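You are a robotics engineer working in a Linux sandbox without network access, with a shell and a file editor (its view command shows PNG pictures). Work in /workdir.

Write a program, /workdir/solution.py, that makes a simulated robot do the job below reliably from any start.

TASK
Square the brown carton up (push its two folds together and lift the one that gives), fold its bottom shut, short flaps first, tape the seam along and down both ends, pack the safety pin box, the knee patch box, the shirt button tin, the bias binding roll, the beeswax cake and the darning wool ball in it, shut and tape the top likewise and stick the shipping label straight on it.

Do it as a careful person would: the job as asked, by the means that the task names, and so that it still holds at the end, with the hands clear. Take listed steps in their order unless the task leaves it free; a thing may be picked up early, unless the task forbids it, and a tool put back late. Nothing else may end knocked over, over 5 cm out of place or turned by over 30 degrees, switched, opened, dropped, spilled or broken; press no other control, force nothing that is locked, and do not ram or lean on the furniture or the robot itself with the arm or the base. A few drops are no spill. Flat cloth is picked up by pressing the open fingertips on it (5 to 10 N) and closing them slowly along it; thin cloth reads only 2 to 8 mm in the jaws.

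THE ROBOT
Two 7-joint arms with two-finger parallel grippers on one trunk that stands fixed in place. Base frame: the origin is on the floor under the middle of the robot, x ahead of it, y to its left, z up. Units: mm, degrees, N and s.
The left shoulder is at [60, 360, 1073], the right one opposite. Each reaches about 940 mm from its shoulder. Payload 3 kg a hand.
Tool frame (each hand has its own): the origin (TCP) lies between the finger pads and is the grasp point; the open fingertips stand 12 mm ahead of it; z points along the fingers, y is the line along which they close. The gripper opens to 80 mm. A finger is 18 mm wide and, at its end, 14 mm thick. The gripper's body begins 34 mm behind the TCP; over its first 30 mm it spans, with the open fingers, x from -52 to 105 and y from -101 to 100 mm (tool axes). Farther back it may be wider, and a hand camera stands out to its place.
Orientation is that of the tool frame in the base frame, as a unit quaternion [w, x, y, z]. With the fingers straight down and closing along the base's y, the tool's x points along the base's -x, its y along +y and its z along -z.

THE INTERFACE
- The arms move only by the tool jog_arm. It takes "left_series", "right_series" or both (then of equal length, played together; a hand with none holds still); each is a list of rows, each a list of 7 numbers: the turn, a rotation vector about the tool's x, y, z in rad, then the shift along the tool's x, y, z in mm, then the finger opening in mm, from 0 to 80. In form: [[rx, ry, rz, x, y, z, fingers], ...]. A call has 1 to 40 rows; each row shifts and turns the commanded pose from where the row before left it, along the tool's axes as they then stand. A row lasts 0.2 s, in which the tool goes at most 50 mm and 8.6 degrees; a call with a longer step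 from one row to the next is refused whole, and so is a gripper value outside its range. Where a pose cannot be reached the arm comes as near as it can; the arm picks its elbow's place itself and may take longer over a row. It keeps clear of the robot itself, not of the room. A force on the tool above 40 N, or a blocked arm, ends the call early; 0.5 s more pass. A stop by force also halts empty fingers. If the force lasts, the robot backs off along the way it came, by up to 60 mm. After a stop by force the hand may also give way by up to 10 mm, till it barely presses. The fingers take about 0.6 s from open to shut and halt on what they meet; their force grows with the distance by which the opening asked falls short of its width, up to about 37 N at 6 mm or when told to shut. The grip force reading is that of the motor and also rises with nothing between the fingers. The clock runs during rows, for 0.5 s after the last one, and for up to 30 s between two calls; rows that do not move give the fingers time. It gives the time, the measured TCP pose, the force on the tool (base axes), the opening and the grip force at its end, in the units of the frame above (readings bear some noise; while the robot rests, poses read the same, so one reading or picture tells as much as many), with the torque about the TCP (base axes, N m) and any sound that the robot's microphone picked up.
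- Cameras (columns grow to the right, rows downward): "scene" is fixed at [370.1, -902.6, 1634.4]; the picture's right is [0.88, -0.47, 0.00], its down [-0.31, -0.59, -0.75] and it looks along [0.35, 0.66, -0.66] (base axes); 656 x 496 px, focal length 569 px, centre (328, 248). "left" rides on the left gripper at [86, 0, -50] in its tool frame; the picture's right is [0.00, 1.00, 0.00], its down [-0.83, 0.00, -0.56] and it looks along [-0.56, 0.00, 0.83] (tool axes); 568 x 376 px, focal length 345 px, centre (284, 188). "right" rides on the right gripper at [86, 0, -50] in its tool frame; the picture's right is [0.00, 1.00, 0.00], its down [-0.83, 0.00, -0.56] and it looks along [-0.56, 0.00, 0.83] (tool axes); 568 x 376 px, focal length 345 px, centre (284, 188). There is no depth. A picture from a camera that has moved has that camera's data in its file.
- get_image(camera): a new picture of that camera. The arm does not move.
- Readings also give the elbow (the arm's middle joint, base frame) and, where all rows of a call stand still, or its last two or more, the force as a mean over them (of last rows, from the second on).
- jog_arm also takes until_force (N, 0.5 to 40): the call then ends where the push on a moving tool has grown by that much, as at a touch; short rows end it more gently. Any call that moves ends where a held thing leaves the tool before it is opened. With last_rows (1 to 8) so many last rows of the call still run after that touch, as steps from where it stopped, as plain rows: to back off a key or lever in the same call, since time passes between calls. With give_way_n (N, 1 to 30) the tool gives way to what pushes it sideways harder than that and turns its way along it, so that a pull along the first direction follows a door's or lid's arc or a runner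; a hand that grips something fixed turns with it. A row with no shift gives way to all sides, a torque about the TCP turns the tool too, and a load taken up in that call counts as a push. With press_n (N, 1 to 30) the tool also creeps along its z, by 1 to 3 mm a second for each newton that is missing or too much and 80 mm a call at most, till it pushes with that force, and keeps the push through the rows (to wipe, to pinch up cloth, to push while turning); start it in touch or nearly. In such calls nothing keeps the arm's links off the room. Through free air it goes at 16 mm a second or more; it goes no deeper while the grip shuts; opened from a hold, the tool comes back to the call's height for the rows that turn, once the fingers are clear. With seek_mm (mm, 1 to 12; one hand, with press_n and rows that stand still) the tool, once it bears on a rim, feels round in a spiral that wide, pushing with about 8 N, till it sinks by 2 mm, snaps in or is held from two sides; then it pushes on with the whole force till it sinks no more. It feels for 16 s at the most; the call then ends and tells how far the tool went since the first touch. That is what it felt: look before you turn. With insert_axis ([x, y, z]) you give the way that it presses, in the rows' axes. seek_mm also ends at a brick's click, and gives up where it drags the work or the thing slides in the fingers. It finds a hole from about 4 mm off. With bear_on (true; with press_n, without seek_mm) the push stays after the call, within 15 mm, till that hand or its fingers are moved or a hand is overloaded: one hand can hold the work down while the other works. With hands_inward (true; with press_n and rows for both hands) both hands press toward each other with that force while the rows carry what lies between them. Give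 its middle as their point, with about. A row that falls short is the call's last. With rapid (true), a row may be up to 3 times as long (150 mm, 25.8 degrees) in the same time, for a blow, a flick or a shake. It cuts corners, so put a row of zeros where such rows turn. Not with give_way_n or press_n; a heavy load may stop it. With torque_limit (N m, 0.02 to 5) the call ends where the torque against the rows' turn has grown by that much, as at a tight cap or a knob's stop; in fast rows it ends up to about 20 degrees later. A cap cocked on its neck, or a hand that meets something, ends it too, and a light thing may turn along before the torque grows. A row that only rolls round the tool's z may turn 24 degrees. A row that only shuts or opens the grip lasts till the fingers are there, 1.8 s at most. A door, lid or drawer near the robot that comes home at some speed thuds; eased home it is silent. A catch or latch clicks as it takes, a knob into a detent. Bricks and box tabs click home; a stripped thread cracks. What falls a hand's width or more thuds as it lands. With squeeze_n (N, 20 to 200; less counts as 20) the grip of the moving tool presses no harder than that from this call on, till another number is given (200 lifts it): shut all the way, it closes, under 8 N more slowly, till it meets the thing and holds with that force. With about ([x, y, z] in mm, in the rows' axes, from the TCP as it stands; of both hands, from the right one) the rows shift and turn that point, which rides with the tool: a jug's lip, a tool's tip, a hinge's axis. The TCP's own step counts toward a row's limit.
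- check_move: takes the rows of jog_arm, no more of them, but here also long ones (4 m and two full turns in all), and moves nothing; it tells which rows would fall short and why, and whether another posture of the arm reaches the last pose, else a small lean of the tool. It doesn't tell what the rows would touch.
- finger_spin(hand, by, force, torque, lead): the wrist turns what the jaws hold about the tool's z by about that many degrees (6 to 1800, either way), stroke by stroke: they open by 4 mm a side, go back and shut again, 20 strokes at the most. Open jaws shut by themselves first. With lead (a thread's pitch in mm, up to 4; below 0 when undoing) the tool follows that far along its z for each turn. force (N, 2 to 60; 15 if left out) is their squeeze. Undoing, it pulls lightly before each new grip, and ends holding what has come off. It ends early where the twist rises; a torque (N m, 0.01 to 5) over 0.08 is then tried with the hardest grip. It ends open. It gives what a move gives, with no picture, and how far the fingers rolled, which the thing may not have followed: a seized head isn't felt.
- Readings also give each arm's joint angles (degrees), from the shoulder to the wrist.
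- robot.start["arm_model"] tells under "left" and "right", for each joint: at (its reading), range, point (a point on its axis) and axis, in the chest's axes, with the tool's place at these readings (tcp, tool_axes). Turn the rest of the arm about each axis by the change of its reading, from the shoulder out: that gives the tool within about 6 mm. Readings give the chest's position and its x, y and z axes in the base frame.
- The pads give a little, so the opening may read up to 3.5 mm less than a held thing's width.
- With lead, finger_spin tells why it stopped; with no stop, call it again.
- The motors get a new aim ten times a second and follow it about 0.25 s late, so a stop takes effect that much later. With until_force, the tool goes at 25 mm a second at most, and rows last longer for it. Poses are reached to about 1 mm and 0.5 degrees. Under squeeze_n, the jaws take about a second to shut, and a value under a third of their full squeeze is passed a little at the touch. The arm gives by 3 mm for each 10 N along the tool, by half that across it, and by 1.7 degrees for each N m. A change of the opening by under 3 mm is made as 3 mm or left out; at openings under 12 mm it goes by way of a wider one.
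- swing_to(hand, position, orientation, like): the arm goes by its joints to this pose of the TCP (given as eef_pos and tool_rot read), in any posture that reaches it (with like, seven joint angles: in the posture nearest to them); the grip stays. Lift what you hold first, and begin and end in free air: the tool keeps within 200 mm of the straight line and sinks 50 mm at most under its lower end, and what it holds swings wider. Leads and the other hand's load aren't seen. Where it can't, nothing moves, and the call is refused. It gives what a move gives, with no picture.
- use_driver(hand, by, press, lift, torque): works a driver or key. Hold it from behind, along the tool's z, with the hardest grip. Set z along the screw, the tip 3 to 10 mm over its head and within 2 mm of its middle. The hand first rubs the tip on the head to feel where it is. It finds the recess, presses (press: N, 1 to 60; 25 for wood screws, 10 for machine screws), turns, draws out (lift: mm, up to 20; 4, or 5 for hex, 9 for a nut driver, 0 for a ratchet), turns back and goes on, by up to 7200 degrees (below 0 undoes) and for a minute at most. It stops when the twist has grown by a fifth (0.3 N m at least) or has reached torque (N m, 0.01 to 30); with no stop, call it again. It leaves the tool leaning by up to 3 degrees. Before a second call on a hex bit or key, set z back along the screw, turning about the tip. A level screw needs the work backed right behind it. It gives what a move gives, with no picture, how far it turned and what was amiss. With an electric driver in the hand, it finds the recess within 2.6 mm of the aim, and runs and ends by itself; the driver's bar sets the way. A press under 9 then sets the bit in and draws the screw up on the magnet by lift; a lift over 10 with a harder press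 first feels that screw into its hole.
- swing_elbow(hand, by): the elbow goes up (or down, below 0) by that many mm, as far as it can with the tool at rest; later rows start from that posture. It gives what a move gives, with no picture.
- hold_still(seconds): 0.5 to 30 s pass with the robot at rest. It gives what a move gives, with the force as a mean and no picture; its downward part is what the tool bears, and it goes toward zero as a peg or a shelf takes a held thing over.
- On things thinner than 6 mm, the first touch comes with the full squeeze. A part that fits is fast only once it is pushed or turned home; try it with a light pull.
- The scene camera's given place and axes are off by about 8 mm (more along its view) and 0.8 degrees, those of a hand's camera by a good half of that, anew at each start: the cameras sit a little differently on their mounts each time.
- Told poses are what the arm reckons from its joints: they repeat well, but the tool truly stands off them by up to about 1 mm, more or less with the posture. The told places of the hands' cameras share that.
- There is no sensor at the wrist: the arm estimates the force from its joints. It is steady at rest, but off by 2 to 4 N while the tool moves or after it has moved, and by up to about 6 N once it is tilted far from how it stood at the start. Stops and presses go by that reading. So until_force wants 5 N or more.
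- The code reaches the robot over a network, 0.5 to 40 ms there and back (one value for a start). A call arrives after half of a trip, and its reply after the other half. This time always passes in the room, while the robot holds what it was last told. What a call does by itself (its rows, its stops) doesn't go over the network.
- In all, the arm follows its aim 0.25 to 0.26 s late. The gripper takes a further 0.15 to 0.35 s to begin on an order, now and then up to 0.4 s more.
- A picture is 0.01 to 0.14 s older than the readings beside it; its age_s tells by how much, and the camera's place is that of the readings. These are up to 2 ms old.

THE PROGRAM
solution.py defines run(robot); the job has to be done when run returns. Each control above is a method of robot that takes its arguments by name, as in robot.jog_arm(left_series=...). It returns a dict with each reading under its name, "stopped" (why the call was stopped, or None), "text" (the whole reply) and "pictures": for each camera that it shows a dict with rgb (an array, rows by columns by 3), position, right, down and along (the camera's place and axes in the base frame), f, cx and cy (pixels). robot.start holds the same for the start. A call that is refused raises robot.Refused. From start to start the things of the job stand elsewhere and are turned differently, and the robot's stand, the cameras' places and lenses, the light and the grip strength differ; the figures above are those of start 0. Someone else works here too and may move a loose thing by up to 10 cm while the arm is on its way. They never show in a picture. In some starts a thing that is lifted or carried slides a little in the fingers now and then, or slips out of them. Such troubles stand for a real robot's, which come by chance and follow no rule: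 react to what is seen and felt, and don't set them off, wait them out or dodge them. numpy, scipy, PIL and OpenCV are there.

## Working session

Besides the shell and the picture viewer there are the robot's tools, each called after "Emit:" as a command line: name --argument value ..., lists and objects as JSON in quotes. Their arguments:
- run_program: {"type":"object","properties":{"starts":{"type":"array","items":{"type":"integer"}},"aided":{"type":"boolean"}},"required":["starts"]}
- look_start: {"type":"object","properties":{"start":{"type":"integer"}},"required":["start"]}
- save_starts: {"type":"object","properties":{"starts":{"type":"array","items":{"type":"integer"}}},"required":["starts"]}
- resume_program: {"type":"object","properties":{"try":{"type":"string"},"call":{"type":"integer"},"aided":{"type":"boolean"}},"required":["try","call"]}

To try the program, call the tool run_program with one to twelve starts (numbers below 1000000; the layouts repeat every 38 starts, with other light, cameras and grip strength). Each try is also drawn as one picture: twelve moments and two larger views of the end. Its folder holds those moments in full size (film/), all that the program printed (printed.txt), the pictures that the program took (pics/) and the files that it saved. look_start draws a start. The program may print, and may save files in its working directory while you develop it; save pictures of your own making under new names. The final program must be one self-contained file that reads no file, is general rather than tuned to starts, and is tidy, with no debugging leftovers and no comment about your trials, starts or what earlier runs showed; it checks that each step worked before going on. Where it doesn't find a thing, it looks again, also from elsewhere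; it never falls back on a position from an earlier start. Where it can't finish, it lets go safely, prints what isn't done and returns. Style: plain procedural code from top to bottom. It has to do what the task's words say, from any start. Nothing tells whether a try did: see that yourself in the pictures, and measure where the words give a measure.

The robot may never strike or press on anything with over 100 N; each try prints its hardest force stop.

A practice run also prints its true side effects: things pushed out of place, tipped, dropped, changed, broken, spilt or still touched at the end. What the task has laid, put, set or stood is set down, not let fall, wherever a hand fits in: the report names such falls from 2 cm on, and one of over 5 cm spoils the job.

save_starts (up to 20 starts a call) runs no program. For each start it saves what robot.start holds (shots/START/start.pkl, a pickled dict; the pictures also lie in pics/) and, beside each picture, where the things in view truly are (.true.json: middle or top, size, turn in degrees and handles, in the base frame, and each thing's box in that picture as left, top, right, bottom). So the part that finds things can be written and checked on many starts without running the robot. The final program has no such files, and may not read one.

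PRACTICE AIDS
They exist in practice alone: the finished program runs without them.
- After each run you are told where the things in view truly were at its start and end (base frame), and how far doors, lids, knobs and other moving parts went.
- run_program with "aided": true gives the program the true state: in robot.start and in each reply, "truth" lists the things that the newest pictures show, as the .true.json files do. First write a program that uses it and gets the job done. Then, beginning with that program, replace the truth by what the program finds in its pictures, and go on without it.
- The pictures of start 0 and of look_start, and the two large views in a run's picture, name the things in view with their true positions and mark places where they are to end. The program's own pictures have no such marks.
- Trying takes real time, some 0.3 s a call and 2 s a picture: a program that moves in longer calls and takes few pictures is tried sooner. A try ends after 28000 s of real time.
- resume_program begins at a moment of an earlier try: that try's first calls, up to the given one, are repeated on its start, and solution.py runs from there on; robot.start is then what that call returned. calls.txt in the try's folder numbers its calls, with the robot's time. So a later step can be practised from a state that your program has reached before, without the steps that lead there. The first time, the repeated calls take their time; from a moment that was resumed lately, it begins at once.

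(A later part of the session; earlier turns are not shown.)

View /tmp/m.png

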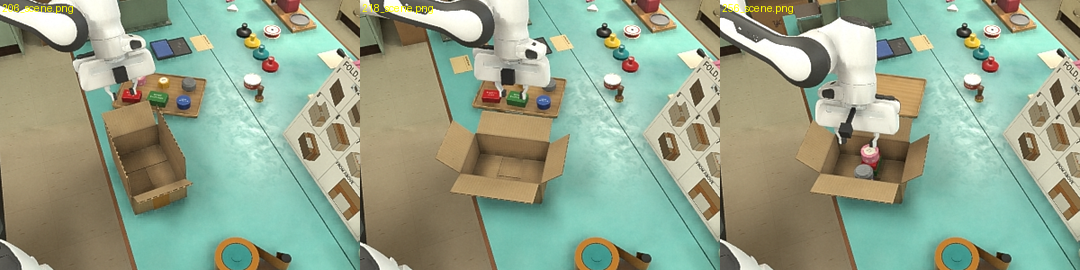

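```bash
cd /workdir; ls; ls dev; cat dev/lib0.py
```

```text
__pycache__
crop.sh
dev
lg.sh
mk.sh
pics
runs
shots
solution.py
start0
e1.py
e10.py
e11.py
e12.py
e13.py
e14.py
e15.py
e16.py
e17.py
e18.py
e19.py
e2.py
e20.py
e21.py
e22.py
e23.py
e24.py
e25.py
e26.py
e27.py
e28.py
e29.py
e3.py
e30.py
e31.py
e32.py
e33.py
e34.py
e4.py
e5.py
e6.py
e7.py
e8.py
e9.py
fit0.py
gapcalc.py
kin.py
lanes.py
layouts.py
lib0.py
mont.py
plan_view.py
post.py
reach.py
th.py
vis.py
import math, json, pickle
import numpy as np
import cv2
from scipy.spatial.transform import Rotation as Rot, Slerp

S = {}
RESUME = None
HANDS = ("left", "right")
CAM_AT = np.array([86.0, 0.0, -50.0])
CAM_AXES = np.array([[0, 1, 0], [-0.8265, 0, -0.5630], [-0.5630, 0, 0.8265]]).T
TABLE = 880.0
X, Y, Z = np.eye(3)

def vec(*a): return np.array(a, float)
def unit(v):
    v = np.asarray(v, float); return v / np.linalg.norm(v)
def rot(axis, deg): return Rot.from_rotvec(unit(axis) * math.radians(deg)).as_matrix()
def quat(R):
    q = Rot.from_matrix(R).as_quat(); return [float(q[3]), float(q[0]), float(q[1]), float(q[2])]
def mat(q): return Rot.from_quat([q[1], q[2], q[3], q[0]]).as_matrix()
def tool(z, x):
    z = unit(z); x = np.asarray(x, float); x = unit(x - z * (x @ z))
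    return np.column_stack([x, np.cross(z, x), z])
DOWN = tool(-Z, -X)

def begin(robot):
    S["robot"] = robot; S["r"] = robot.start
    S["grip"] = {h: 80.0 if robot.start[h + "_finger_gap"] > 75 else 0.0 for h in HANDS}
    S["cmd"] = {h: pose(h) for h in HANDS}
    S["n"] = 0
    if RESUME:
        st = pickle.load(open(f"/workdir/runs/{RESUME[0]}/states.pkl", "rb"))
        S["states"] = {k: v for k, v in st.items() if k <= RESUME[1]}
        S["n"] = RESUME[1]; S["cmd"], S["grip"], S["r"], S["mem"] = pickle.loads(st[max(S["states"])])
def keep():
    r = {k: v for k, v in S["r"].items() if k != "pictures"}
    S.setdefault("states", {})[S["n"]] = pickle.dumps((S["cmd"], S["grip"], r, S.setdefault("mem", {})))
    pickle.dump(S["states"], open("states.pkl", "wb"))
def pose(h):
    r = S["r"]; return np.array(r[h + "_eef_pos"], float), mat(r[h + "_tool_rot"])
def force(h): return np.array(S["r"][h + "_ft_force"], float)
def gap(h): return S["r"][h + "_finger_gap"]
def joints(h): return np.array(S["r"][h + "_joint angles"], float)

def split(R, h):
    z = R[:, 2]; ax = np.cross(-Z, z); n = np.linalg.norm(ax)
    tilt = ax / n * math.atan2(n, -z[2]) if n > 1e-9 else np.zeros(3)
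    x = Rot.from_rotvec(-tilt).apply(R[:, 0]); mid = (50 + 130 * max(0, z[0])) * (1 if h == "right" else -1)
    return np.r_[tilt, (math.degrees(math.atan2(-x[1], -x[0])) - mid + 180) % 360 - 180 + mid]
def join(s): return Rot.from_rotvec(s[:3]).as_matrix() @ rot(Z, s[3]) @ DOWN
def densify(start, grip, way, mm, deg, h="right"):
    out = []; p0, R0 = start
    for w in way:
        p1 = p0 if w[0] is None else np.asarray(w[0], float)
        R1 = R0 if len(w) < 2 or w[1] is None else w[1]
        grip = grip if len(w) < 3 or w[2] is None else w[2]
        rv = Rot.from_matrix(R0.T @ R1).as_rotvec(); ang = math.degrees(np.linalg.norm(rv))
        f = lambda t: R0 @ Rot.from_rotvec(rv * t).as_matrix()
        if ang > 50:
            s0, s1 = split(R0, h), split(R1, h)
            if not out:
                k = (joints(h)[6] + 45) * (1 if h == "left" else -1)
                s0 = split(R0 @ rot(Z, k), h); s0[3] += k
            f = lambda t: join(s0 + (s1 - s0) * t)
            ang = 10 * max(math.degrees(Rot.from_matrix(f(k / 10).T @ f(k / 10 + .1)).magnitude()) for k in range(10))
        n = max(1, math.ceil(np.linalg.norm(p1 - p0) / mm - 1e-6), math.ceil(ang / deg - 1e-6))
        for i in range(1, n + 1):
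            out.append((p0 + (p1 - p0) * i / n, f(i / n), grip))
        p0, R0 = p1, R1
    return out

def to_rows(start, poses):
    rows = []; p0, R0 = start
    for p, R, g in poses:
        rows.append([float(v) for v in (*Rot.from_matrix(R0.T @ R).as_rotvec(), *(R0.T @ (p - p0)), g)])
        p0, R0 = p, R
    return rows

def report(tag=""):
    r = S["r"]
    s = f"[{S['n']}] {tag} t={r['time_s']:.0f}"
    for h in HANDS:
        p, R = pose(h); pc, Rc = S["cmd"][h]
        e = math.degrees(np.linalg.norm(Rot.from_matrix(R.T @ Rc).as_rotvec()))
        s += f" |{h[0]} {p[0]:.0f},{p[1]:.0f},{p[2]:.1f} e={np.linalg.norm(p-pc):.1f}/{e:.1f} F={force(h)[0]:.1f},{force(h)[1]:.1f},{force(h)[2]:.1f} g={gap(h)}"
    for l in r["text"].split("\n"):
        k = l.split(":")[0]
        if not (k.startswith(("left_", "right_", "chest", "time_s", "stops so far")) or "joints allow" in k): s += " <" + l[:170].split("; the commanded pose")[0] + ">"
    log(s)
def log(*a):
    with open("log.txt", "a") as f: print(*a, file=f)

def move(left=None, right=None, mm=40.0, deg=8.0, tag="", **kw):
    ways = {h: w for h, w in (("left", left), ("right", right)) if w}
    paths = {h: densify(S["cmd"][h], S["grip"][h], w, mm, deg, h) for h, w in ways.items()}
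    n = max(len(p) for p in paths.values())
    for h in paths: paths[h] += [paths[h][-1]] * (n - len(paths[h]))
    for i in range(0, n, 40):
        args = {h + "_series": to_rows(S["cmd"][h], paths[h][i:i + 40]) for h in paths}
        S["r"] = S["robot"].jog_arm(**args, **kw); S["n"] += 1
        for h in paths:
            p, R, g = paths[h][min(i + 39, n - 1)]
            S["cmd"][h] = (p, R); S["grip"][h] = g
        report(tag)
        if S["r"]["stopped"]:
            for h in HANDS: S["cmd"][h] = pose(h)
            break
        if "out of reach" in S["r"]["text"]:
            for h in paths: S["cmd"][h] = pose(h)
            break
    keep()
    if S.get("strict", True) and (("until_force" not in kw and S["r"]["stopped"]) or "out of reach" in S["r"]["text"]):
        carton("abort"); picture("scene"); raise SystemExit
    return S["r"]

def swing(h, p, R, like=None):
    kw = {} if like is None else {"like": [float(v) for v in like]}
    S["r"] = S["robot"].swing_to(hand=h, position=[float(v) for v in p], orientation=quat(R), **kw); S["n"] += 1
    S["cmd"][h] = (np.asarray(p, float), R); report("swing"); keep()
    return S["r"]

def picture(cam):
    r = S["robot"].get_image(camera=cam); S["n"] += 1
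    S["lastpic"] = r
    return r["pictures"][cam]

def truth(r=None):
    r = r or S["r"]
    t = r.get("truth")
    if t is None: return {}
    if isinstance(t, dict): t = t.get("things", t)
    return {x["name"]: x for x in t}

def view_pose(eye, target, down_hint):
    a = unit(np.asarray(target, float) - eye); d = np.asarray(down_hint, float); d = unit(d - a * (d @ a))
    C = np.column_stack([np.cross(d, a), d, a])
    R = C @ CAM_AXES.T
    U, _, V = np.linalg.svd(R); R = U @ V
    return np.asarray(eye, float) - R @ CAM_AT, R

def lean(d, t, cam=-1):
    """Tool that points down and t degrees toward d; camera on d's side (cam=1) or the other."""
    z = -Z * math.cos(math.radians(t)) + unit(d) * math.sin(math.radians(t))
    return tool(z, cam * (unit(d) * math.cos(math.radians(t)) + Z * math.sin(math.radians(t))))
def at(point, R, local):
    """Pose that puts the tool's local point there."""
    return np.asarray(point, float) - R @ np.asarray(local, float), R
def carton(tag="", r=None):
    T = truth(r); c = T.get("brown carton")
    s = f"   carton {tag}: " + (f"{c['centre']} yaw {c['yaw']} tilt {c['tilt']} " if c else "")
    for n, t in sorted(T.items()):
        if "now" in t and "carton" in n: s += "".join(w[0] for w in n.split()[2:]).upper() + ("k" if "back" in n else "") + f"={t['now']:.0f} "
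    log(s)
def wait(s):
    S["r"] = S["robot"].hold_still(seconds=s); S["n"] += 1; report("wait"); keep()

def sind(a): return math.sin(math.radians(a))
def cosd(a): return math.cos(math.radians(a))
def on_flap(hinge, inward, r, phi, R, local=(0, 0, 12), extra=0.0):
    m = -inward * cosd(phi) + Z * sind(phi)
    p = hinge + (inward * sind(phi) + Z * cosd(phi)) * r + m * (3.5 + extra + 9 * abs(R[:, 0] @ m))
    return at(p, R, local)
def look_truth(tag=""):
    picture("scene"); carton(tag, S["lastpic"])
def run(robot):
    try: go(robot)
    except SystemExit: pass
def check(tag="", **ways):
    paths = {h: densify(S["cmd"][h], S["grip"][h], w, 1000, 170) for h, w in ways.items()}
    n = max(len(p) for p in paths.values())
    for h in paths: paths[h] += [paths[h][-1]] * (n - len(paths[h]))
    r = S["robot"].check_move(**{h + "_series": to_rows(S["cmd"][h], paths[h]) for h in paths}); S["n"] += 1
    log("   check", tag, r["text"][:400].replace("\n", " | "))
    return r
def elbows(): log("   elbows", S["r"]["left_elbow"], S["r"]["right_elbow"], S["r"]["left_joint angles"], S["r"]["right_joint angles"])
def gun(tag="", r=None):
    T = truth(r)
    log("   gun", tag, [(n, {k: v for k, v in t.items() if k not in ("name", "box", "size", "foot_top_z", "handles")}) for n, t in T.items() if "tape gun" in n])
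def shot(tag):
    picture("scene"); carton(tag, S["lastpic"]); gun("", S["lastpic"])
```

```bash
cd /workdir/dev; for f in e9 e17 e18; do echo "#### $f"; cat $f.py; done
```

```text
#### e9
def run(robot):
    begin(robot)
    c = vec(655, 56, TABLE); u = rot(Z, -54) @ X; w = np.cross(Z, u)
    tip = vec(-9, 0, 12); g = 40
    RL, RR = lean(u, 8), lean(-u, -6)
    L = lambda s, z, R=RL: (*at(c + u * s + Z * z, R, tip), g)
    Rr = lambda s, z, R=RR: (*at(c + u * s + Z * z, R, tip), g)
    move(left=[L(-125, 40)], right=[Rr(275, 40)])
    picture("scene"); picture("left"); picture("right")
    move(left=[L(-120, 2.8)], right=[Rr(270, .5)], mm=20)
    move(left=[L(-107.5, 2.8)], right=[Rr(257.5, .5)], mm=3)
    move(right=[Rr(257.5, 10.5)], mm=3)
    move(left=[L(-101, 2.8)], right=[Rr(250, 10.5)], mm=2); carton()
    def arc(a, d, t=6, dz=0): return (*at(c + u * (111 + 150 * math.cos(math.radians(a)) - d) + Z * (5.5 + 150 * math.sin(math.radians(a)) + dz), lean(-u, -t), vec(-9, 0, 0.5)), g)
    move(left=[L(-108, 2.8)], right=[arc(10, 6), arc(15, 3)], mm=4)
    move(left=[L(-110, 2.8)], right=[arc(20, 1), arc(25, 0), arc(30, 0)], mm=8); carton()
    move(left=[L(-111, 9, lean(u, 28))], right=[arc(35, 0), arc(40, 0), arc(45, 0)], mm=8); carton()
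    move(right=[arc(a, 0) for a in range(50, 91, 5)], mm=8); carton()
    move(right=[arc(a, 0, 6, -2) for a in range(85, 59, -5)], mm=8); carton()
    move(right=[arc(a, 0, 6, -2) for a in range(55, 39, -5)], mm=8); carton()
    move(right=[arc(40, -10, 6, -2), arc(40, -30, 6, -2)], mm=4); carton()
    move(left=[L(-130, 30, lean(u, 28)), L(-200, 250, lean(u, 10))], right=[arc(40, -40, 0, 100)]); carton()
    T = truth(); c = np.array(T["brown carton"]["centre"]); c[2] = TABLE; a = math.radians(T["brown carton left wall"]["now"])
    P = c + u * 75 * math.cos(a) + Z * (5.2 + 150 * math.sin(a)) - w * 109
    def G(t): return tool(w * math.cos(math.radians(t)) - Z * math.sin(math.radians(t)), u)
    move(right=[(P - w * 50 + Z * 120, G(70), 60), (P - w * 45 + Z * 20, G(32), 60)])
    move(right=[(P + Z * 3, G(32), 60)], mm=10); carton()
    picture("scene")
    move(right=[(None, None, 0)], squeeze_n=25); carton()
    end = c + u * 75 * math.cos(a) + Z * 232 + w * 30
    move(right=[(P + Z * 60 + w * 10, G(45)), (P + Z * 130 + w * 50, G(70)), (end + Z * 20, G(95))], mm=15, deg=4); carton()
    picture("scene")
    move(right=[(end - Z * 1, G(95))], mm=5); carton()
    picture("scene")
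    move(right=[(None, None, 30)]); carton()
    move(right=[(end + Z * 100, G(90))]); carton()
    picture("scene"); picture("right")
#### e17
RESUME = ("014_start8", 33)
def run(robot):
    try: go(robot)
    except SystemExit: pass
def go(robot):
    begin(robot)
    C = vec(638, 22, 1043.5); e = Y; l = X
    B = lambda a, b, h: C + e * a + l * b + Z * h
    def W(th, o, h, t=0, g=80):
        a = rot(Z, th) @ -e; out = np.cross(a, Z)
        return (*at(B(-110, -75, h) + a * 75 + out * o, lean(-out, t), vec(0, 0, 12)), g)
    move(right=[W(32, 45, 110), W(32, 45, 55)])
    move(right=[W(th, 12, 55) for th in range(36, 91, 6)], mm=8); carton("square")
    move(right=[W(90, 0, 55), W(90, -12, 52, 20), W(90, -15, 50, 58)], mm=5); carton()
    move(right=[W(90, -17, 30, 58, 60), W(90, -17, 9, 58, 60)], mm=5); carton("near flap")
    move(left=[(None, None, 30), (None, None, 30), (None, None, 30), (B(48, -77, 130),)]); carton()
    RL = lean(-l, 5)
    far = lambda r, phi: (*on_flap(B(110, 42, 0), -e, r, phi, RL, vec(0, 0, 12) + RL.T @ e * 40), 80)
    move(left=[(far(60, -10)[0] + Z * 60, RL, 80), far(60, -10)])
    for a in (0, 30, 60):
        move(left=[far(60 + phi / 10, phi) for phi in range(a, a + 31, 10)], mm=6); carton("far flap")
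    look_truth()
    move(right=[W(90, -10, 20, 58, 60), W(90, 40, 40, 58, 60)], mm=10); carton("right off")
    RR = lean(l, 50)
    side = lambda r, phi: (*on_flap(B(0, -75.25, 4), l, r, phi, RR), 40)
    move(right=[(B(-190, -90, 70), lean(e + l, 45)), (B(-130, -130, 70), RR, 40), side(62, -15)])
    for a in (0, 30, 60):
        move(right=[side(62 - max(0, phi - 30) / 2.5, phi) for phi in range(a, a + 31, 10)], mm=6); carton("right long")
    move(right=[(S["cmd"]["right"][0] - Z * 3,)]); look_truth()
    move(left=[(S["cmd"]["left"][0] + Z * 100,)], mm=15); carton("left out")
    RL = lean(-l, 10)
    side = lambda r, phi: (*on_flap(B(0, 75.25, 4), -l, r, phi, RL), 40)
    move(left=[(B(0, 105, 110), RL, 40), side(62, -15)])
    for a in (0, 30, 60):
        move(left=[side(62 - max(0, phi - 30) / 2.5, phi) for phi in range(a, a + 31, 10)], mm=6); carton("left long")
    look_truth()
    move(left=[(B(0, 60, 80), RL)], right=[(B(0, -60, 80), RR)], mm=8); look_truth("free")
    move(right=[(B(-300, -100, 150), DOWN, 80)])
    RL = tool(-Z, e)
    move(left=[(B(75, 0, 110), RL, 80), (B(75, 0, 55), RL, 80)])
    move(left=[(B(75, 0, 35), RL, 70), (B(75, 0, 19.5), RL, 40)], mm=3); look_truth("held")
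    picture("left")
#### e18
RESUME = ("021_start8", 44)
def go(robot):
    begin(robot)
    C = vec(635, 20, 1043.5); e = rot(Z, 2) @ Y; l = rot(Z, 2) @ X
    B = lambda a, b, h: C + e * a + l * b + Z * h
    def edge(end, side, phi, back=0, g=30):
        hinge = B(0, side * 75.25, 4); T = rot(np.cross(Z, -side * l), phi)
        R = lean(-end * e, 75)
        p = e * end * (95 + back) + Z * 52 + l * side * 1.75
        return hinge + T @ p, T @ R, g
    move(right=[edge(-1, -1, 0, 45), edge(-1, -1, 0)], mm=15); carton()
    move(right=[(None, None, 0)]); carton("pinched")
    for a in (0, 30):
        move(right=[edge(-1, -1, phi, g=0) for phi in range(a + 5, a + 36, 5)], mm=8, deg=5); carton("right long")
    look_truth()
    move(left=[(S["cmd"]["left"][0] + Z * 90,)], mm=15); carton("left out")
    move(left=[(B(130, 30, 130), lean(-e, 20), 30), edge(1, 1, 0, 70), edge(1, 1, 0, 45)]); look_truth()
    move(left=[edge(1, 1, 0)], mm=15)
    move(left=[(None, None, 0)]); carton("pinched")
    for a in (0, 30):
        move(left=[edge(1, 1, phi, g=0) for phi in range(a + 5, a + 36, 5)], mm=8, deg=5); carton("left long")
    look_truth()
    move(left=[edge(1, 1, phi, g=0) for phi in (55, 45, 35)], right=[edge(-1, -1, phi, g=0) for phi in (55, 45, 35)], mm=8, deg=5); carton()
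    move(left=[(None, None, 20)] * 3 + [edge(1, 1, 35, 50, 20)], right=[(None, None, 20)] * 3 + [edge(-1, -1, 35, 50, 20)], mm=10); look_truth("free")
    RL = tool(-Z, e)
    move(left=[(B(170, 20, 110), lean(-e, 30), 80), (B(75, 0, 110), RL, 80), (B(75, 0, 65), RL, 80)], right=[(B(-300, -50, 150), lean(e, 20), 80)])
    move(left=[(B(75, 0, 35), RL, 70), (B(75, 0, 19.5), RL, 40)], mm=3); look_truth("held")
    picture("left")
```

```bash
cd /workdir/dev; for f in e19 e20 e23 e24 e28 e31 e34; do echo "#### $f"; cat $f.py; done; echo "#### run041"; ls ../runs | tail -12; sed -n '/^RESUME = (/,$p' ../runs/041*/solution.py; echo "### 036"; sed -n '/^RESUME = (/,$p' ../runs/036*/solution.py
```

```text
#### e19
RESUME = ("022_start8", 64)
def gun(tag="", r=None):
    T = truth(r)
    log("   gun", tag, [(n, {k: v for k, v in t.items() if k not in ("name", "box", "size", "foot_top_z", "handles")}) for n, t in T.items() if "tape" in n])
C = vec(629.5, 21, 1051); e = rot(Z, 2) @ Y; l = rot(Z, 2) @ X
def G(a, h, beta): return at(C + e * a + Z * h, tool(l, e * cosd(beta) + Z * sind(beta)), vec(-200.5, -31.5, 13))
def shot(tag):
    picture("scene"); carton(tag, S["lastpic"]); gun("", S["lastpic"])
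def go(robot):
    begin(robot)
    move(left=[(S["cmd"]["left"][0] - Z * 6,)])
    c = vec(729, -338, 0); gx = rot(Z, 7) @ X; gy = np.cross(Z, gx)
    R = tool(-Z, -gx); P = c - gx * 60 - gy * 18
    move(right=[(P + Z * 1000, R, 60)])
    move(right=[(P + Z * 922, R, 60)], mm=15)
    move(right=[(None, None, 0)])
    move(right=[(P + Z * 1150, R)], mm=25)
    move(right=[G(-260, 0, 110), G(-150, -55, 85)], mm=25, deg=6); shot("ready")
    move(right=[G(-126.5, -55, 85)], mm=5); carton()
    move(right=[G(-120, -55, 85)], mm=3); shot("pressed")
    move(right=[G(-120, -30, 85)], mm=5); carton()
    move(right=[G(-120, -3, 85)], mm=5); shot("edge")
    move(right=[G(-113.5 + 3 - 10 * cosd(t), 10 * sind(t), 85) for t in (30, 60, 90)] + [G(-80, 10, 80)], mm=5); shot("top")
#### e20
RESUME = ("023_start8", 78)
def gun(tag="", r=None):
    T = truth(r)
    log("   gun", tag, [(n, {k: v for k, v in t.items() if k not in ("name", "box", "size", "foot_top_z", "handles")}) for n, t in T.items() if "tape" in n])
C = vec(631, 22, 1051); e = rot(Z, 2.5) @ Y; l = rot(Z, 2.5) @ X
def G(a, h, beta): return at(C + e * a + Z * h, tool(l, e * cosd(beta) + Z * sind(beta)), vec(-200.5, -31.5, 13))
def shot(tag):
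    picture("scene"); carton(tag, S["lastpic"]); gun("", S["lastpic"])
def go(robot):
    begin(robot)
    move(left=[(S["cmd"]["left"][0] + Z * 40,)], mm=10); carton("left off")
    move(left=[(vec(600, 450, 1200),), (vec(620, 560, 1150), lean(-Y, 40, 1))]); shot("left away")
    move(right=[G(-70, 10, 75), G(0, 9, 60)], mm=10); carton()
    move(right=[G(100, 9, 40)], mm=10); shot("end")
    move(right=[G(113.5 - 3 + 13 * sind(t), -3 + 12 * cosd(t), 30) for t in (0, 30, 60, 90)], mm=4); carton()
    move(right=[G(123, -25, 30)], mm=4); carton()
    move(right=[G(123, -50, 30)], mm=4); shot("down"); picture("left")
    for beta in (40, 50, 60, 70):
        move(right=[G(123, -50, beta)], deg=2); carton(beta)
    picture("left")
    move(right=[G(150, -50, 70)], mm=5); shot("off"); picture("left")
#### e23
RESUME = ("024_start8", 84)
C = vec(633, 23, 1051); e = rot(Z, 3) @ Y; l = rot(Z, 3) @ X
def G(a, h, beta): return at(C + e * a + Z * h, tool(l, e * cosd(beta) + Z * sind(beta)), vec(-200.5, -31.5, 13))
B = lambda a, b, h: C + e * a + l * b + Z * h
def go(robot):
    begin(robot)
    move(right=[G(108, 9, 10)], deg=4); elbows()
    R = tool(-Z, e); R1 = rot(Y, -25) @ R
    move(left=[(vec(600, 560, 1300), R1), (vec(620, 300, 1320), R1), (vec(640, 60, 1290), R1), (B(-10, 0, 120), R), (B(-10, 0, 25), R)]); elbows()
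    move(left=[(B(-10, 0, 9), R)], mm=4); shot("anchored")
    move(right=[G(113.5 - 3 + 13 * sind(t), -3 + 12 * cosd(t), 10) for t in (0, 30, 60, 90)], mm=4); carton()
    move(right=[G(122, -25, 15)], mm=4); carton()
    move(right=[G(122, -55, 20)], mm=4); shot("down"); elbows()
    for beta in (30, 40):
        move(right=[G(122, -55, beta)], deg=2); carton(beta)
    move(right=[G(150, -55, 30)], mm=5); shot("off")
    move(right=[G(175, -55, 30)], mm=5)
    move(right=[G(190, -55, 30)], mm=5)
    move(right=[G(205, -55, 30)], mm=5)
    move(left=[(B(-10, 0, 120), R), (vec(640, 60, 1290), R1), (vec(620, 300, 1320), R1), (vec(600, 560, 1300), R1)])
    move(right=[G(205, 50, 30), G(0, 60, 60), G(-200, 60, 90)])
    swing("left", *view_pose(vec(560, 370, 1100), vec(630, 130, 1020), -Z)); picture("left")
#### e24
RESUME = ("030_start8", 90)
C = vec(633, 23, 1051); e = rot(Z, 3) @ Y; l = rot(Z, 3) @ X
def G(a, h, beta): return at(C + e * a + Z * h, tool(l, e * cosd(beta) + Z * sind(beta)), vec(-200.5, -31.5, 13))
B = lambda a, b, h: C + e * a + l * b + Z * h
def go(robot):
    begin(robot)
    R = tool(-Z, e); R1 = rot(Y, -25) @ R
    move(right=[G(113.5 - 1 + 13 * sind(t), -1 + 12 * cosd(t), 30) for t in (0, 30, 60, 90)], mm=4); carton()
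    f0 = force("left")[1]; a = 125.5
    while force("left")[1] > f0 - 3 and a > 108:
        a -= 2; move(right=[G(a, -2, 30)])
    log("a", a)
    move(right=[G(a, -25, 30)], mm=4); carton()
    move(right=[G(a, -50, 30)], mm=4); shot("down"); elbows()
    move(right=[G(a, -50, 38)], deg=2)
    move(right=[G(a, -50, 45)], deg=2)
    for a in (135, 150, 165, 180, 195, 210): move(right=[G(a, -50, 45)], mm=5)
    move(right=[G(190, -50, 20)], mm=5)
    move(left=[(B(-10, 0, 120), R), (vec(640, 60, 1290), R1), (vec(620, 300, 1320), R1), (vec(600, 560, 1300), R1)])
    move(right=[G(170, 50, 20), G(0, 60, 60), G(-200, 60, 90)])
    swing("left", *view_pose(vec(560, 370, 1100), vec(630, 130, 1020), -Z)); picture("left")
#### e28
RESUME = ("036_start8", 128)
C = vec(633, 22, 0); e = rot(Z, 3.5) @ Y; l = rot(Z, 3.5) @ X
def go(robot):
    begin(robot)
    def H(side, roll, d, x, h, g=30, t=0):
        base = rot(e, roll) @ tool(-side * e, -Z)
        base = rot(l, side * t) @ base
        return (*at(C + l * x + Z * h + side * e * (113.5 + d), base, vec(0, 0, 12)), g)
    def both(L, **k):
        move(left=[H(1, *w) for w in L], right=[H(-1, *w) for w in L], **k)
    def see():
        picture("scene"); log("      ", truth(S["lastpic"]).get("brown carton inside"), truth(S["lastpic"]).get("brown carton", {}).get("centre")); carton("", S["lastpic"])
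    both([(0, 40, -48, 1100, 30, 40), (60, 40, -48, 1100, 30, 20), (125, 40, -48, 1100, 30, 0), (125, 20, -48, 1016)]); elbows(); see()
    both([(125, -7, -48, 1016)], mm=3)
    both([(125, -7, -48, 1066)], mm=10); see()
    both([(r, -7, -48 + (r - 125) * 1.3, 1066) for r in range(135, 216, 10)], deg=5); elbows(); see()
    both([(215, -7, 69, 1007)], mm=8); see()
    both([(215, 20, 69, 1007)], mm=5)
    both([(215, 40, 69, 1120)]); see()
#### e31
RESUME = ("043_start8", 168)
e = rot(Z, 4) @ Y; l = rot(Z, 4) @ X
def go(robot):
    begin(robot)
    def see(): picture("scene"); carton("", S["lastpic"])
    C = vec(639.5, 20, 0)
    def inn(phi, r=62):
        t = 55 if phi < -30 else max(25, 55 - (phi + 30) * 0.5)
        return (*on_flap(C + e * 110 + Z * 971.5, -e, r, phi, lean(-e, t, -1 if False else 1)), 40)
    def inn(phi, r=62):
        t = 70 if phi < -60 else max(30, 70 - (phi + 60) * 0.5)
        return (*on_flap(C + e * 110 + Z * 971.5, -e, r, phi, lean(-e, t, 1)), 40)
    R = lean(-e, 70, 1)
    move(left=[(vec(630, 240, 1100), lean(-e, 10, -1)), (vec(630, 280, 1100), R)]); elbows()
    move(left=[(inn(-95)[0] + e * 40, R), inn(-95)], mm=15)
    last = -90
    for top in (0, 45, 90):
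        move(left=[inn(phi) for phi in range(last, top + 1, 15)], mm=6, deg=4); carton(top)
        move(left=[inn(phi) for phi in range(top, top - 91, -15)], mm=6, deg=4); wait(2); see(); last = top - 90
#### e34
RESUME = ("041_start8", 148)
e = rot(Z, 4) @ Y; l = rot(Z, 4) @ X
def go(robot):
    begin(robot)
    def see(): picture("scene"); carton("", S["lastpic"])
    up = lambda w, d: (w[0] + Z * d, *w[1:])
    C = vec(640, 23, 0)
    move(right=[(None, None, 30)] * 3 + [(S["cmd"]["right"][0] + Z * 50,)])
    def splay(d, half, z, top):
        def out(side, phi, r=58):
            t = np.interp(phi, (0, 60, 120), (20, 20, 0))
            return (*on_flap(C + side * d * half + Z * z, side * d, r, phi, lean(-side * d, t, -1), extra=-3.5), 40)
        move(right=[up(out(-1, -10), 45)]); move(left=[up(out(1, -10), 100), up(out(1, -10), 45)]); elbows()
        move(left=[out(1, -10)], right=[out(-1, -10)], mm=15)
        way = list(range(0, top + 1, 10)); way += list(range(top - 10, top // 2 - 11, -10))
        move(left=[out(1, phi) for phi in way], right=[out(-1, phi) for phi in way], mm=8, deg=4)
        move(left=[(out(1, way[-1])[0] * (1, 1, 0) + Z * 1090,)], right=[(out(-1, way[-1])[0] * (1, 1, 0) + Z * 1090,), (vec(400, -480, 1200), DOWN)]); see()
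    splay(e, 110, 971.5, 100)
    n = rot(Z, 60) @ X
    def hold(th, dz=0, t=15, g=0):
        d = rot(Z, th) @ X; s = np.cross(Z, d)
        return C + d * 77 + Z * (1033 + dz), lean(-s, t, -1), g
    move(left=[hold(4, 50, g=40), hold(4, g=40)]); elbows()
    move(left=[(None, None, 0)])
    move(left=[hold(4, 8, g=0)] + [hold(th, 8) for th in range(12, 61, 8)] + [hold(60, -1)], mm=10, deg=4); elbows()
    move(left=[(None, None, 30)] * 3 + [hold(60, 60, g=30), (vec(700, 250, 1150),)])
    splay(n, 75.25, 975.5, 150)
    items = {"safety pin box": (681, 374, -27, 44, 22), "knee patch box": (760, 327, -35, 48, 26), "shirt button tin": (839, 280, -10, 50, 24),
             "bias binding roll": (728, 453, 8, 50, 28), "beeswax cake": (807, 406, -27, 42, 22), "darning wool ball": (886, 359, 0, 52, 32)}
    top = {1: 883.5, -1: 883.5}
    for name, side in (("knee patch box", 1), ("shirt button tin", -1), ("safety pin box", 1), ("beeswax cake", -1), ("bias binding roll", 1), ("darning wool ball", -1)):
        x, y, yaw, w, H = items[name]; R = lean(rot(Z, yaw) @ X, 23, 1); h = min(H - 3, 22)
        P = vec(x, y, 885 + h)
        move(left=[(P + Z * 190, R, w + 20), (P, R)], tag=name)
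        move(left=[(None, None, 0)], squeeze_n=20)
        R2 = lean(side * n, 23, 1); Q = C + side * n * 35 + Z * (top[side] + h)
        move(left=[(P + Z * 190, R), (vec(Q[0], Q[1], 1080), R2), (Q + Z * 20,)])
        move(left=[(Q - Z * 1,)], mm=5, until_force=6)
        move(left=[(None, None, w + 10)] * 3 + [(vec(Q[0], Q[1], 1080),)], mm=20)
        top[side] += H
    picture("left"); log("   ", [(k, v["centre"], v.get("tilt")) for k, v in truth(S["lastpic"]).items() if k in items or k == "brown carton"])
    see()
#### run041
036_start8
037_start8
038_start8
039_start8
040_start8
041_start8
042_start8
043_start8
044_start8
045_start8
046_start8
047_start8
RESUME = ("040_start8", 139)
e = rot(Z, 4) @ Y; l = rot(Z, 4) @ X
def go(robot):
    begin(robot)
    def see(): picture("scene"); carton("", S["lastpic"])
    P = vec(606, 19, 1035.5) - l * 17.5
    G = lambda t: tool(l * cosd(t) - Z * sind(t), -e)
    move(left=[(vec(650, 330, 1200), lean(-Y, 20, 1), 80)], right=[(vec(620, -200, 1220), G(70), 40), (P - l * 70 + Z * 100, G(30), 40), (P - l * 60, G(0), 40)]); elbows()
    move(right=[(P, G(0), 40)], mm=12)
    move(right=[(None, None, 0)]); see()
    C = vec(640, 22, 0); Q = C + l * 77 + Z * 1030.5
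    move(right=[(P + Z * 40 + l * 20, G(10)), (P + Z * 70 + l * 70, G(45)), (Q + Z * 30, G(93))], mm=15, deg=4); see()
    move(right=[(Q - Z * 2, G(90))], mm=5); see(); elbows()
    def out(phi, r=58, t=None, extra=-3.5):
        t = max(0, phi - 100) * 0.8 if t is None else t
        return (*on_flap(C + e * 110 + Z * 971.5, e, r, phi, lean(-e, t, -1), extra=extra), 40)
    move(left=[(out(-15)[0] + Z * 80, lean(-e, 0), 40), out(-15)])
    last = 0
    for top in (45, 90, 120, 150):
        move(left=[out(phi) for phi in range(last, top + 1, 15)], mm=6, deg=4); carton(top)
        move(left=[out(phi) for phi in range(top, top // 5 - 1, -15)], mm=6, deg=4); wait(2); see(); last = 15 * (top // 60)
### 036
RESUME = ("035_start8", 126)
C = vec(633, 22, 1051); e = rot(Z, 3) @ Y; l = rot(Z, 3) @ X
def G(a, h, beta): return at(C + e * a + Z * h, tool(l, e * cosd(beta) + Z * sind(beta)), vec(-200.5, -31.5, 13))
B = lambda a, b, h: C + e * a + l * b + Z * h
def go(robot):
    begin(robot)
    R = tool(-Z, e); R1 = rot(Y, -25) @ R
    c = vec(729, -338, 0); gx = rot(Z, 7) @ X; gy = np.cross(Z, gx)
    Rg = tool(-Z, -gx); P = c - gx * 60 - gy * 18
    def H(side, t, roll, d, h):
        z = -side * e
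        base = tool(z * cosd(t) - Z * sind(t), -Z)
        if roll >= 180: base = tool(z * cosd(t) - Z * sind(t), Z)
        elif roll > 0: base = rot(e, roll) @ base
        return (*at(vec(C[0], C[1], h) + side * e * (113.5 + d), base, vec(0, 0, 12)), 80)
    both = lambda L, **k: move(left=[H(1, *w) for w in L], right=[H(-1, *w) for w in L], **k)
    both([(50, 0, 40, 1080), (50, 0, 30, 1005)]); shot("flip ready")
    both([(50, 0, 10, 1005)], mm=5); carton()
    both([(50, 0, 5, 1005)], mm=2); carton()
    both([(50, 0, 3, 1005)], mm=2); carton()
    both([(50, 0, 3, 1100)], mm=15); shot("lifted")
    both([(t, 0, -4 + 9 * sind(t), 1100) for t in (40, 30, 20, 10, 0)], deg=4); shot("level"); elbows()
    both([(0, r, -4, 1100) for r in range(15, 91, 15)], deg=8); shot("half"); elbows()
    both([(0, r, -4, 1100) for r in range(105, 181, 15)], deg=8); shot("turned"); elbows()
    both([(t, 180, -4 + 9 * sind(t), 1100) for t in (10, 20, 30, 40, 45)], deg=4); shot("tilted"); elbows()
    both([(45, 180, 2.4, 960)], mm=20); carton()
    both([(45, 180, 2.4, 925)], mm=4); carton()
    both([(45, 180, 30, 930), (45, 180, 50, 1080)], mm=10); shot("flipped")
```

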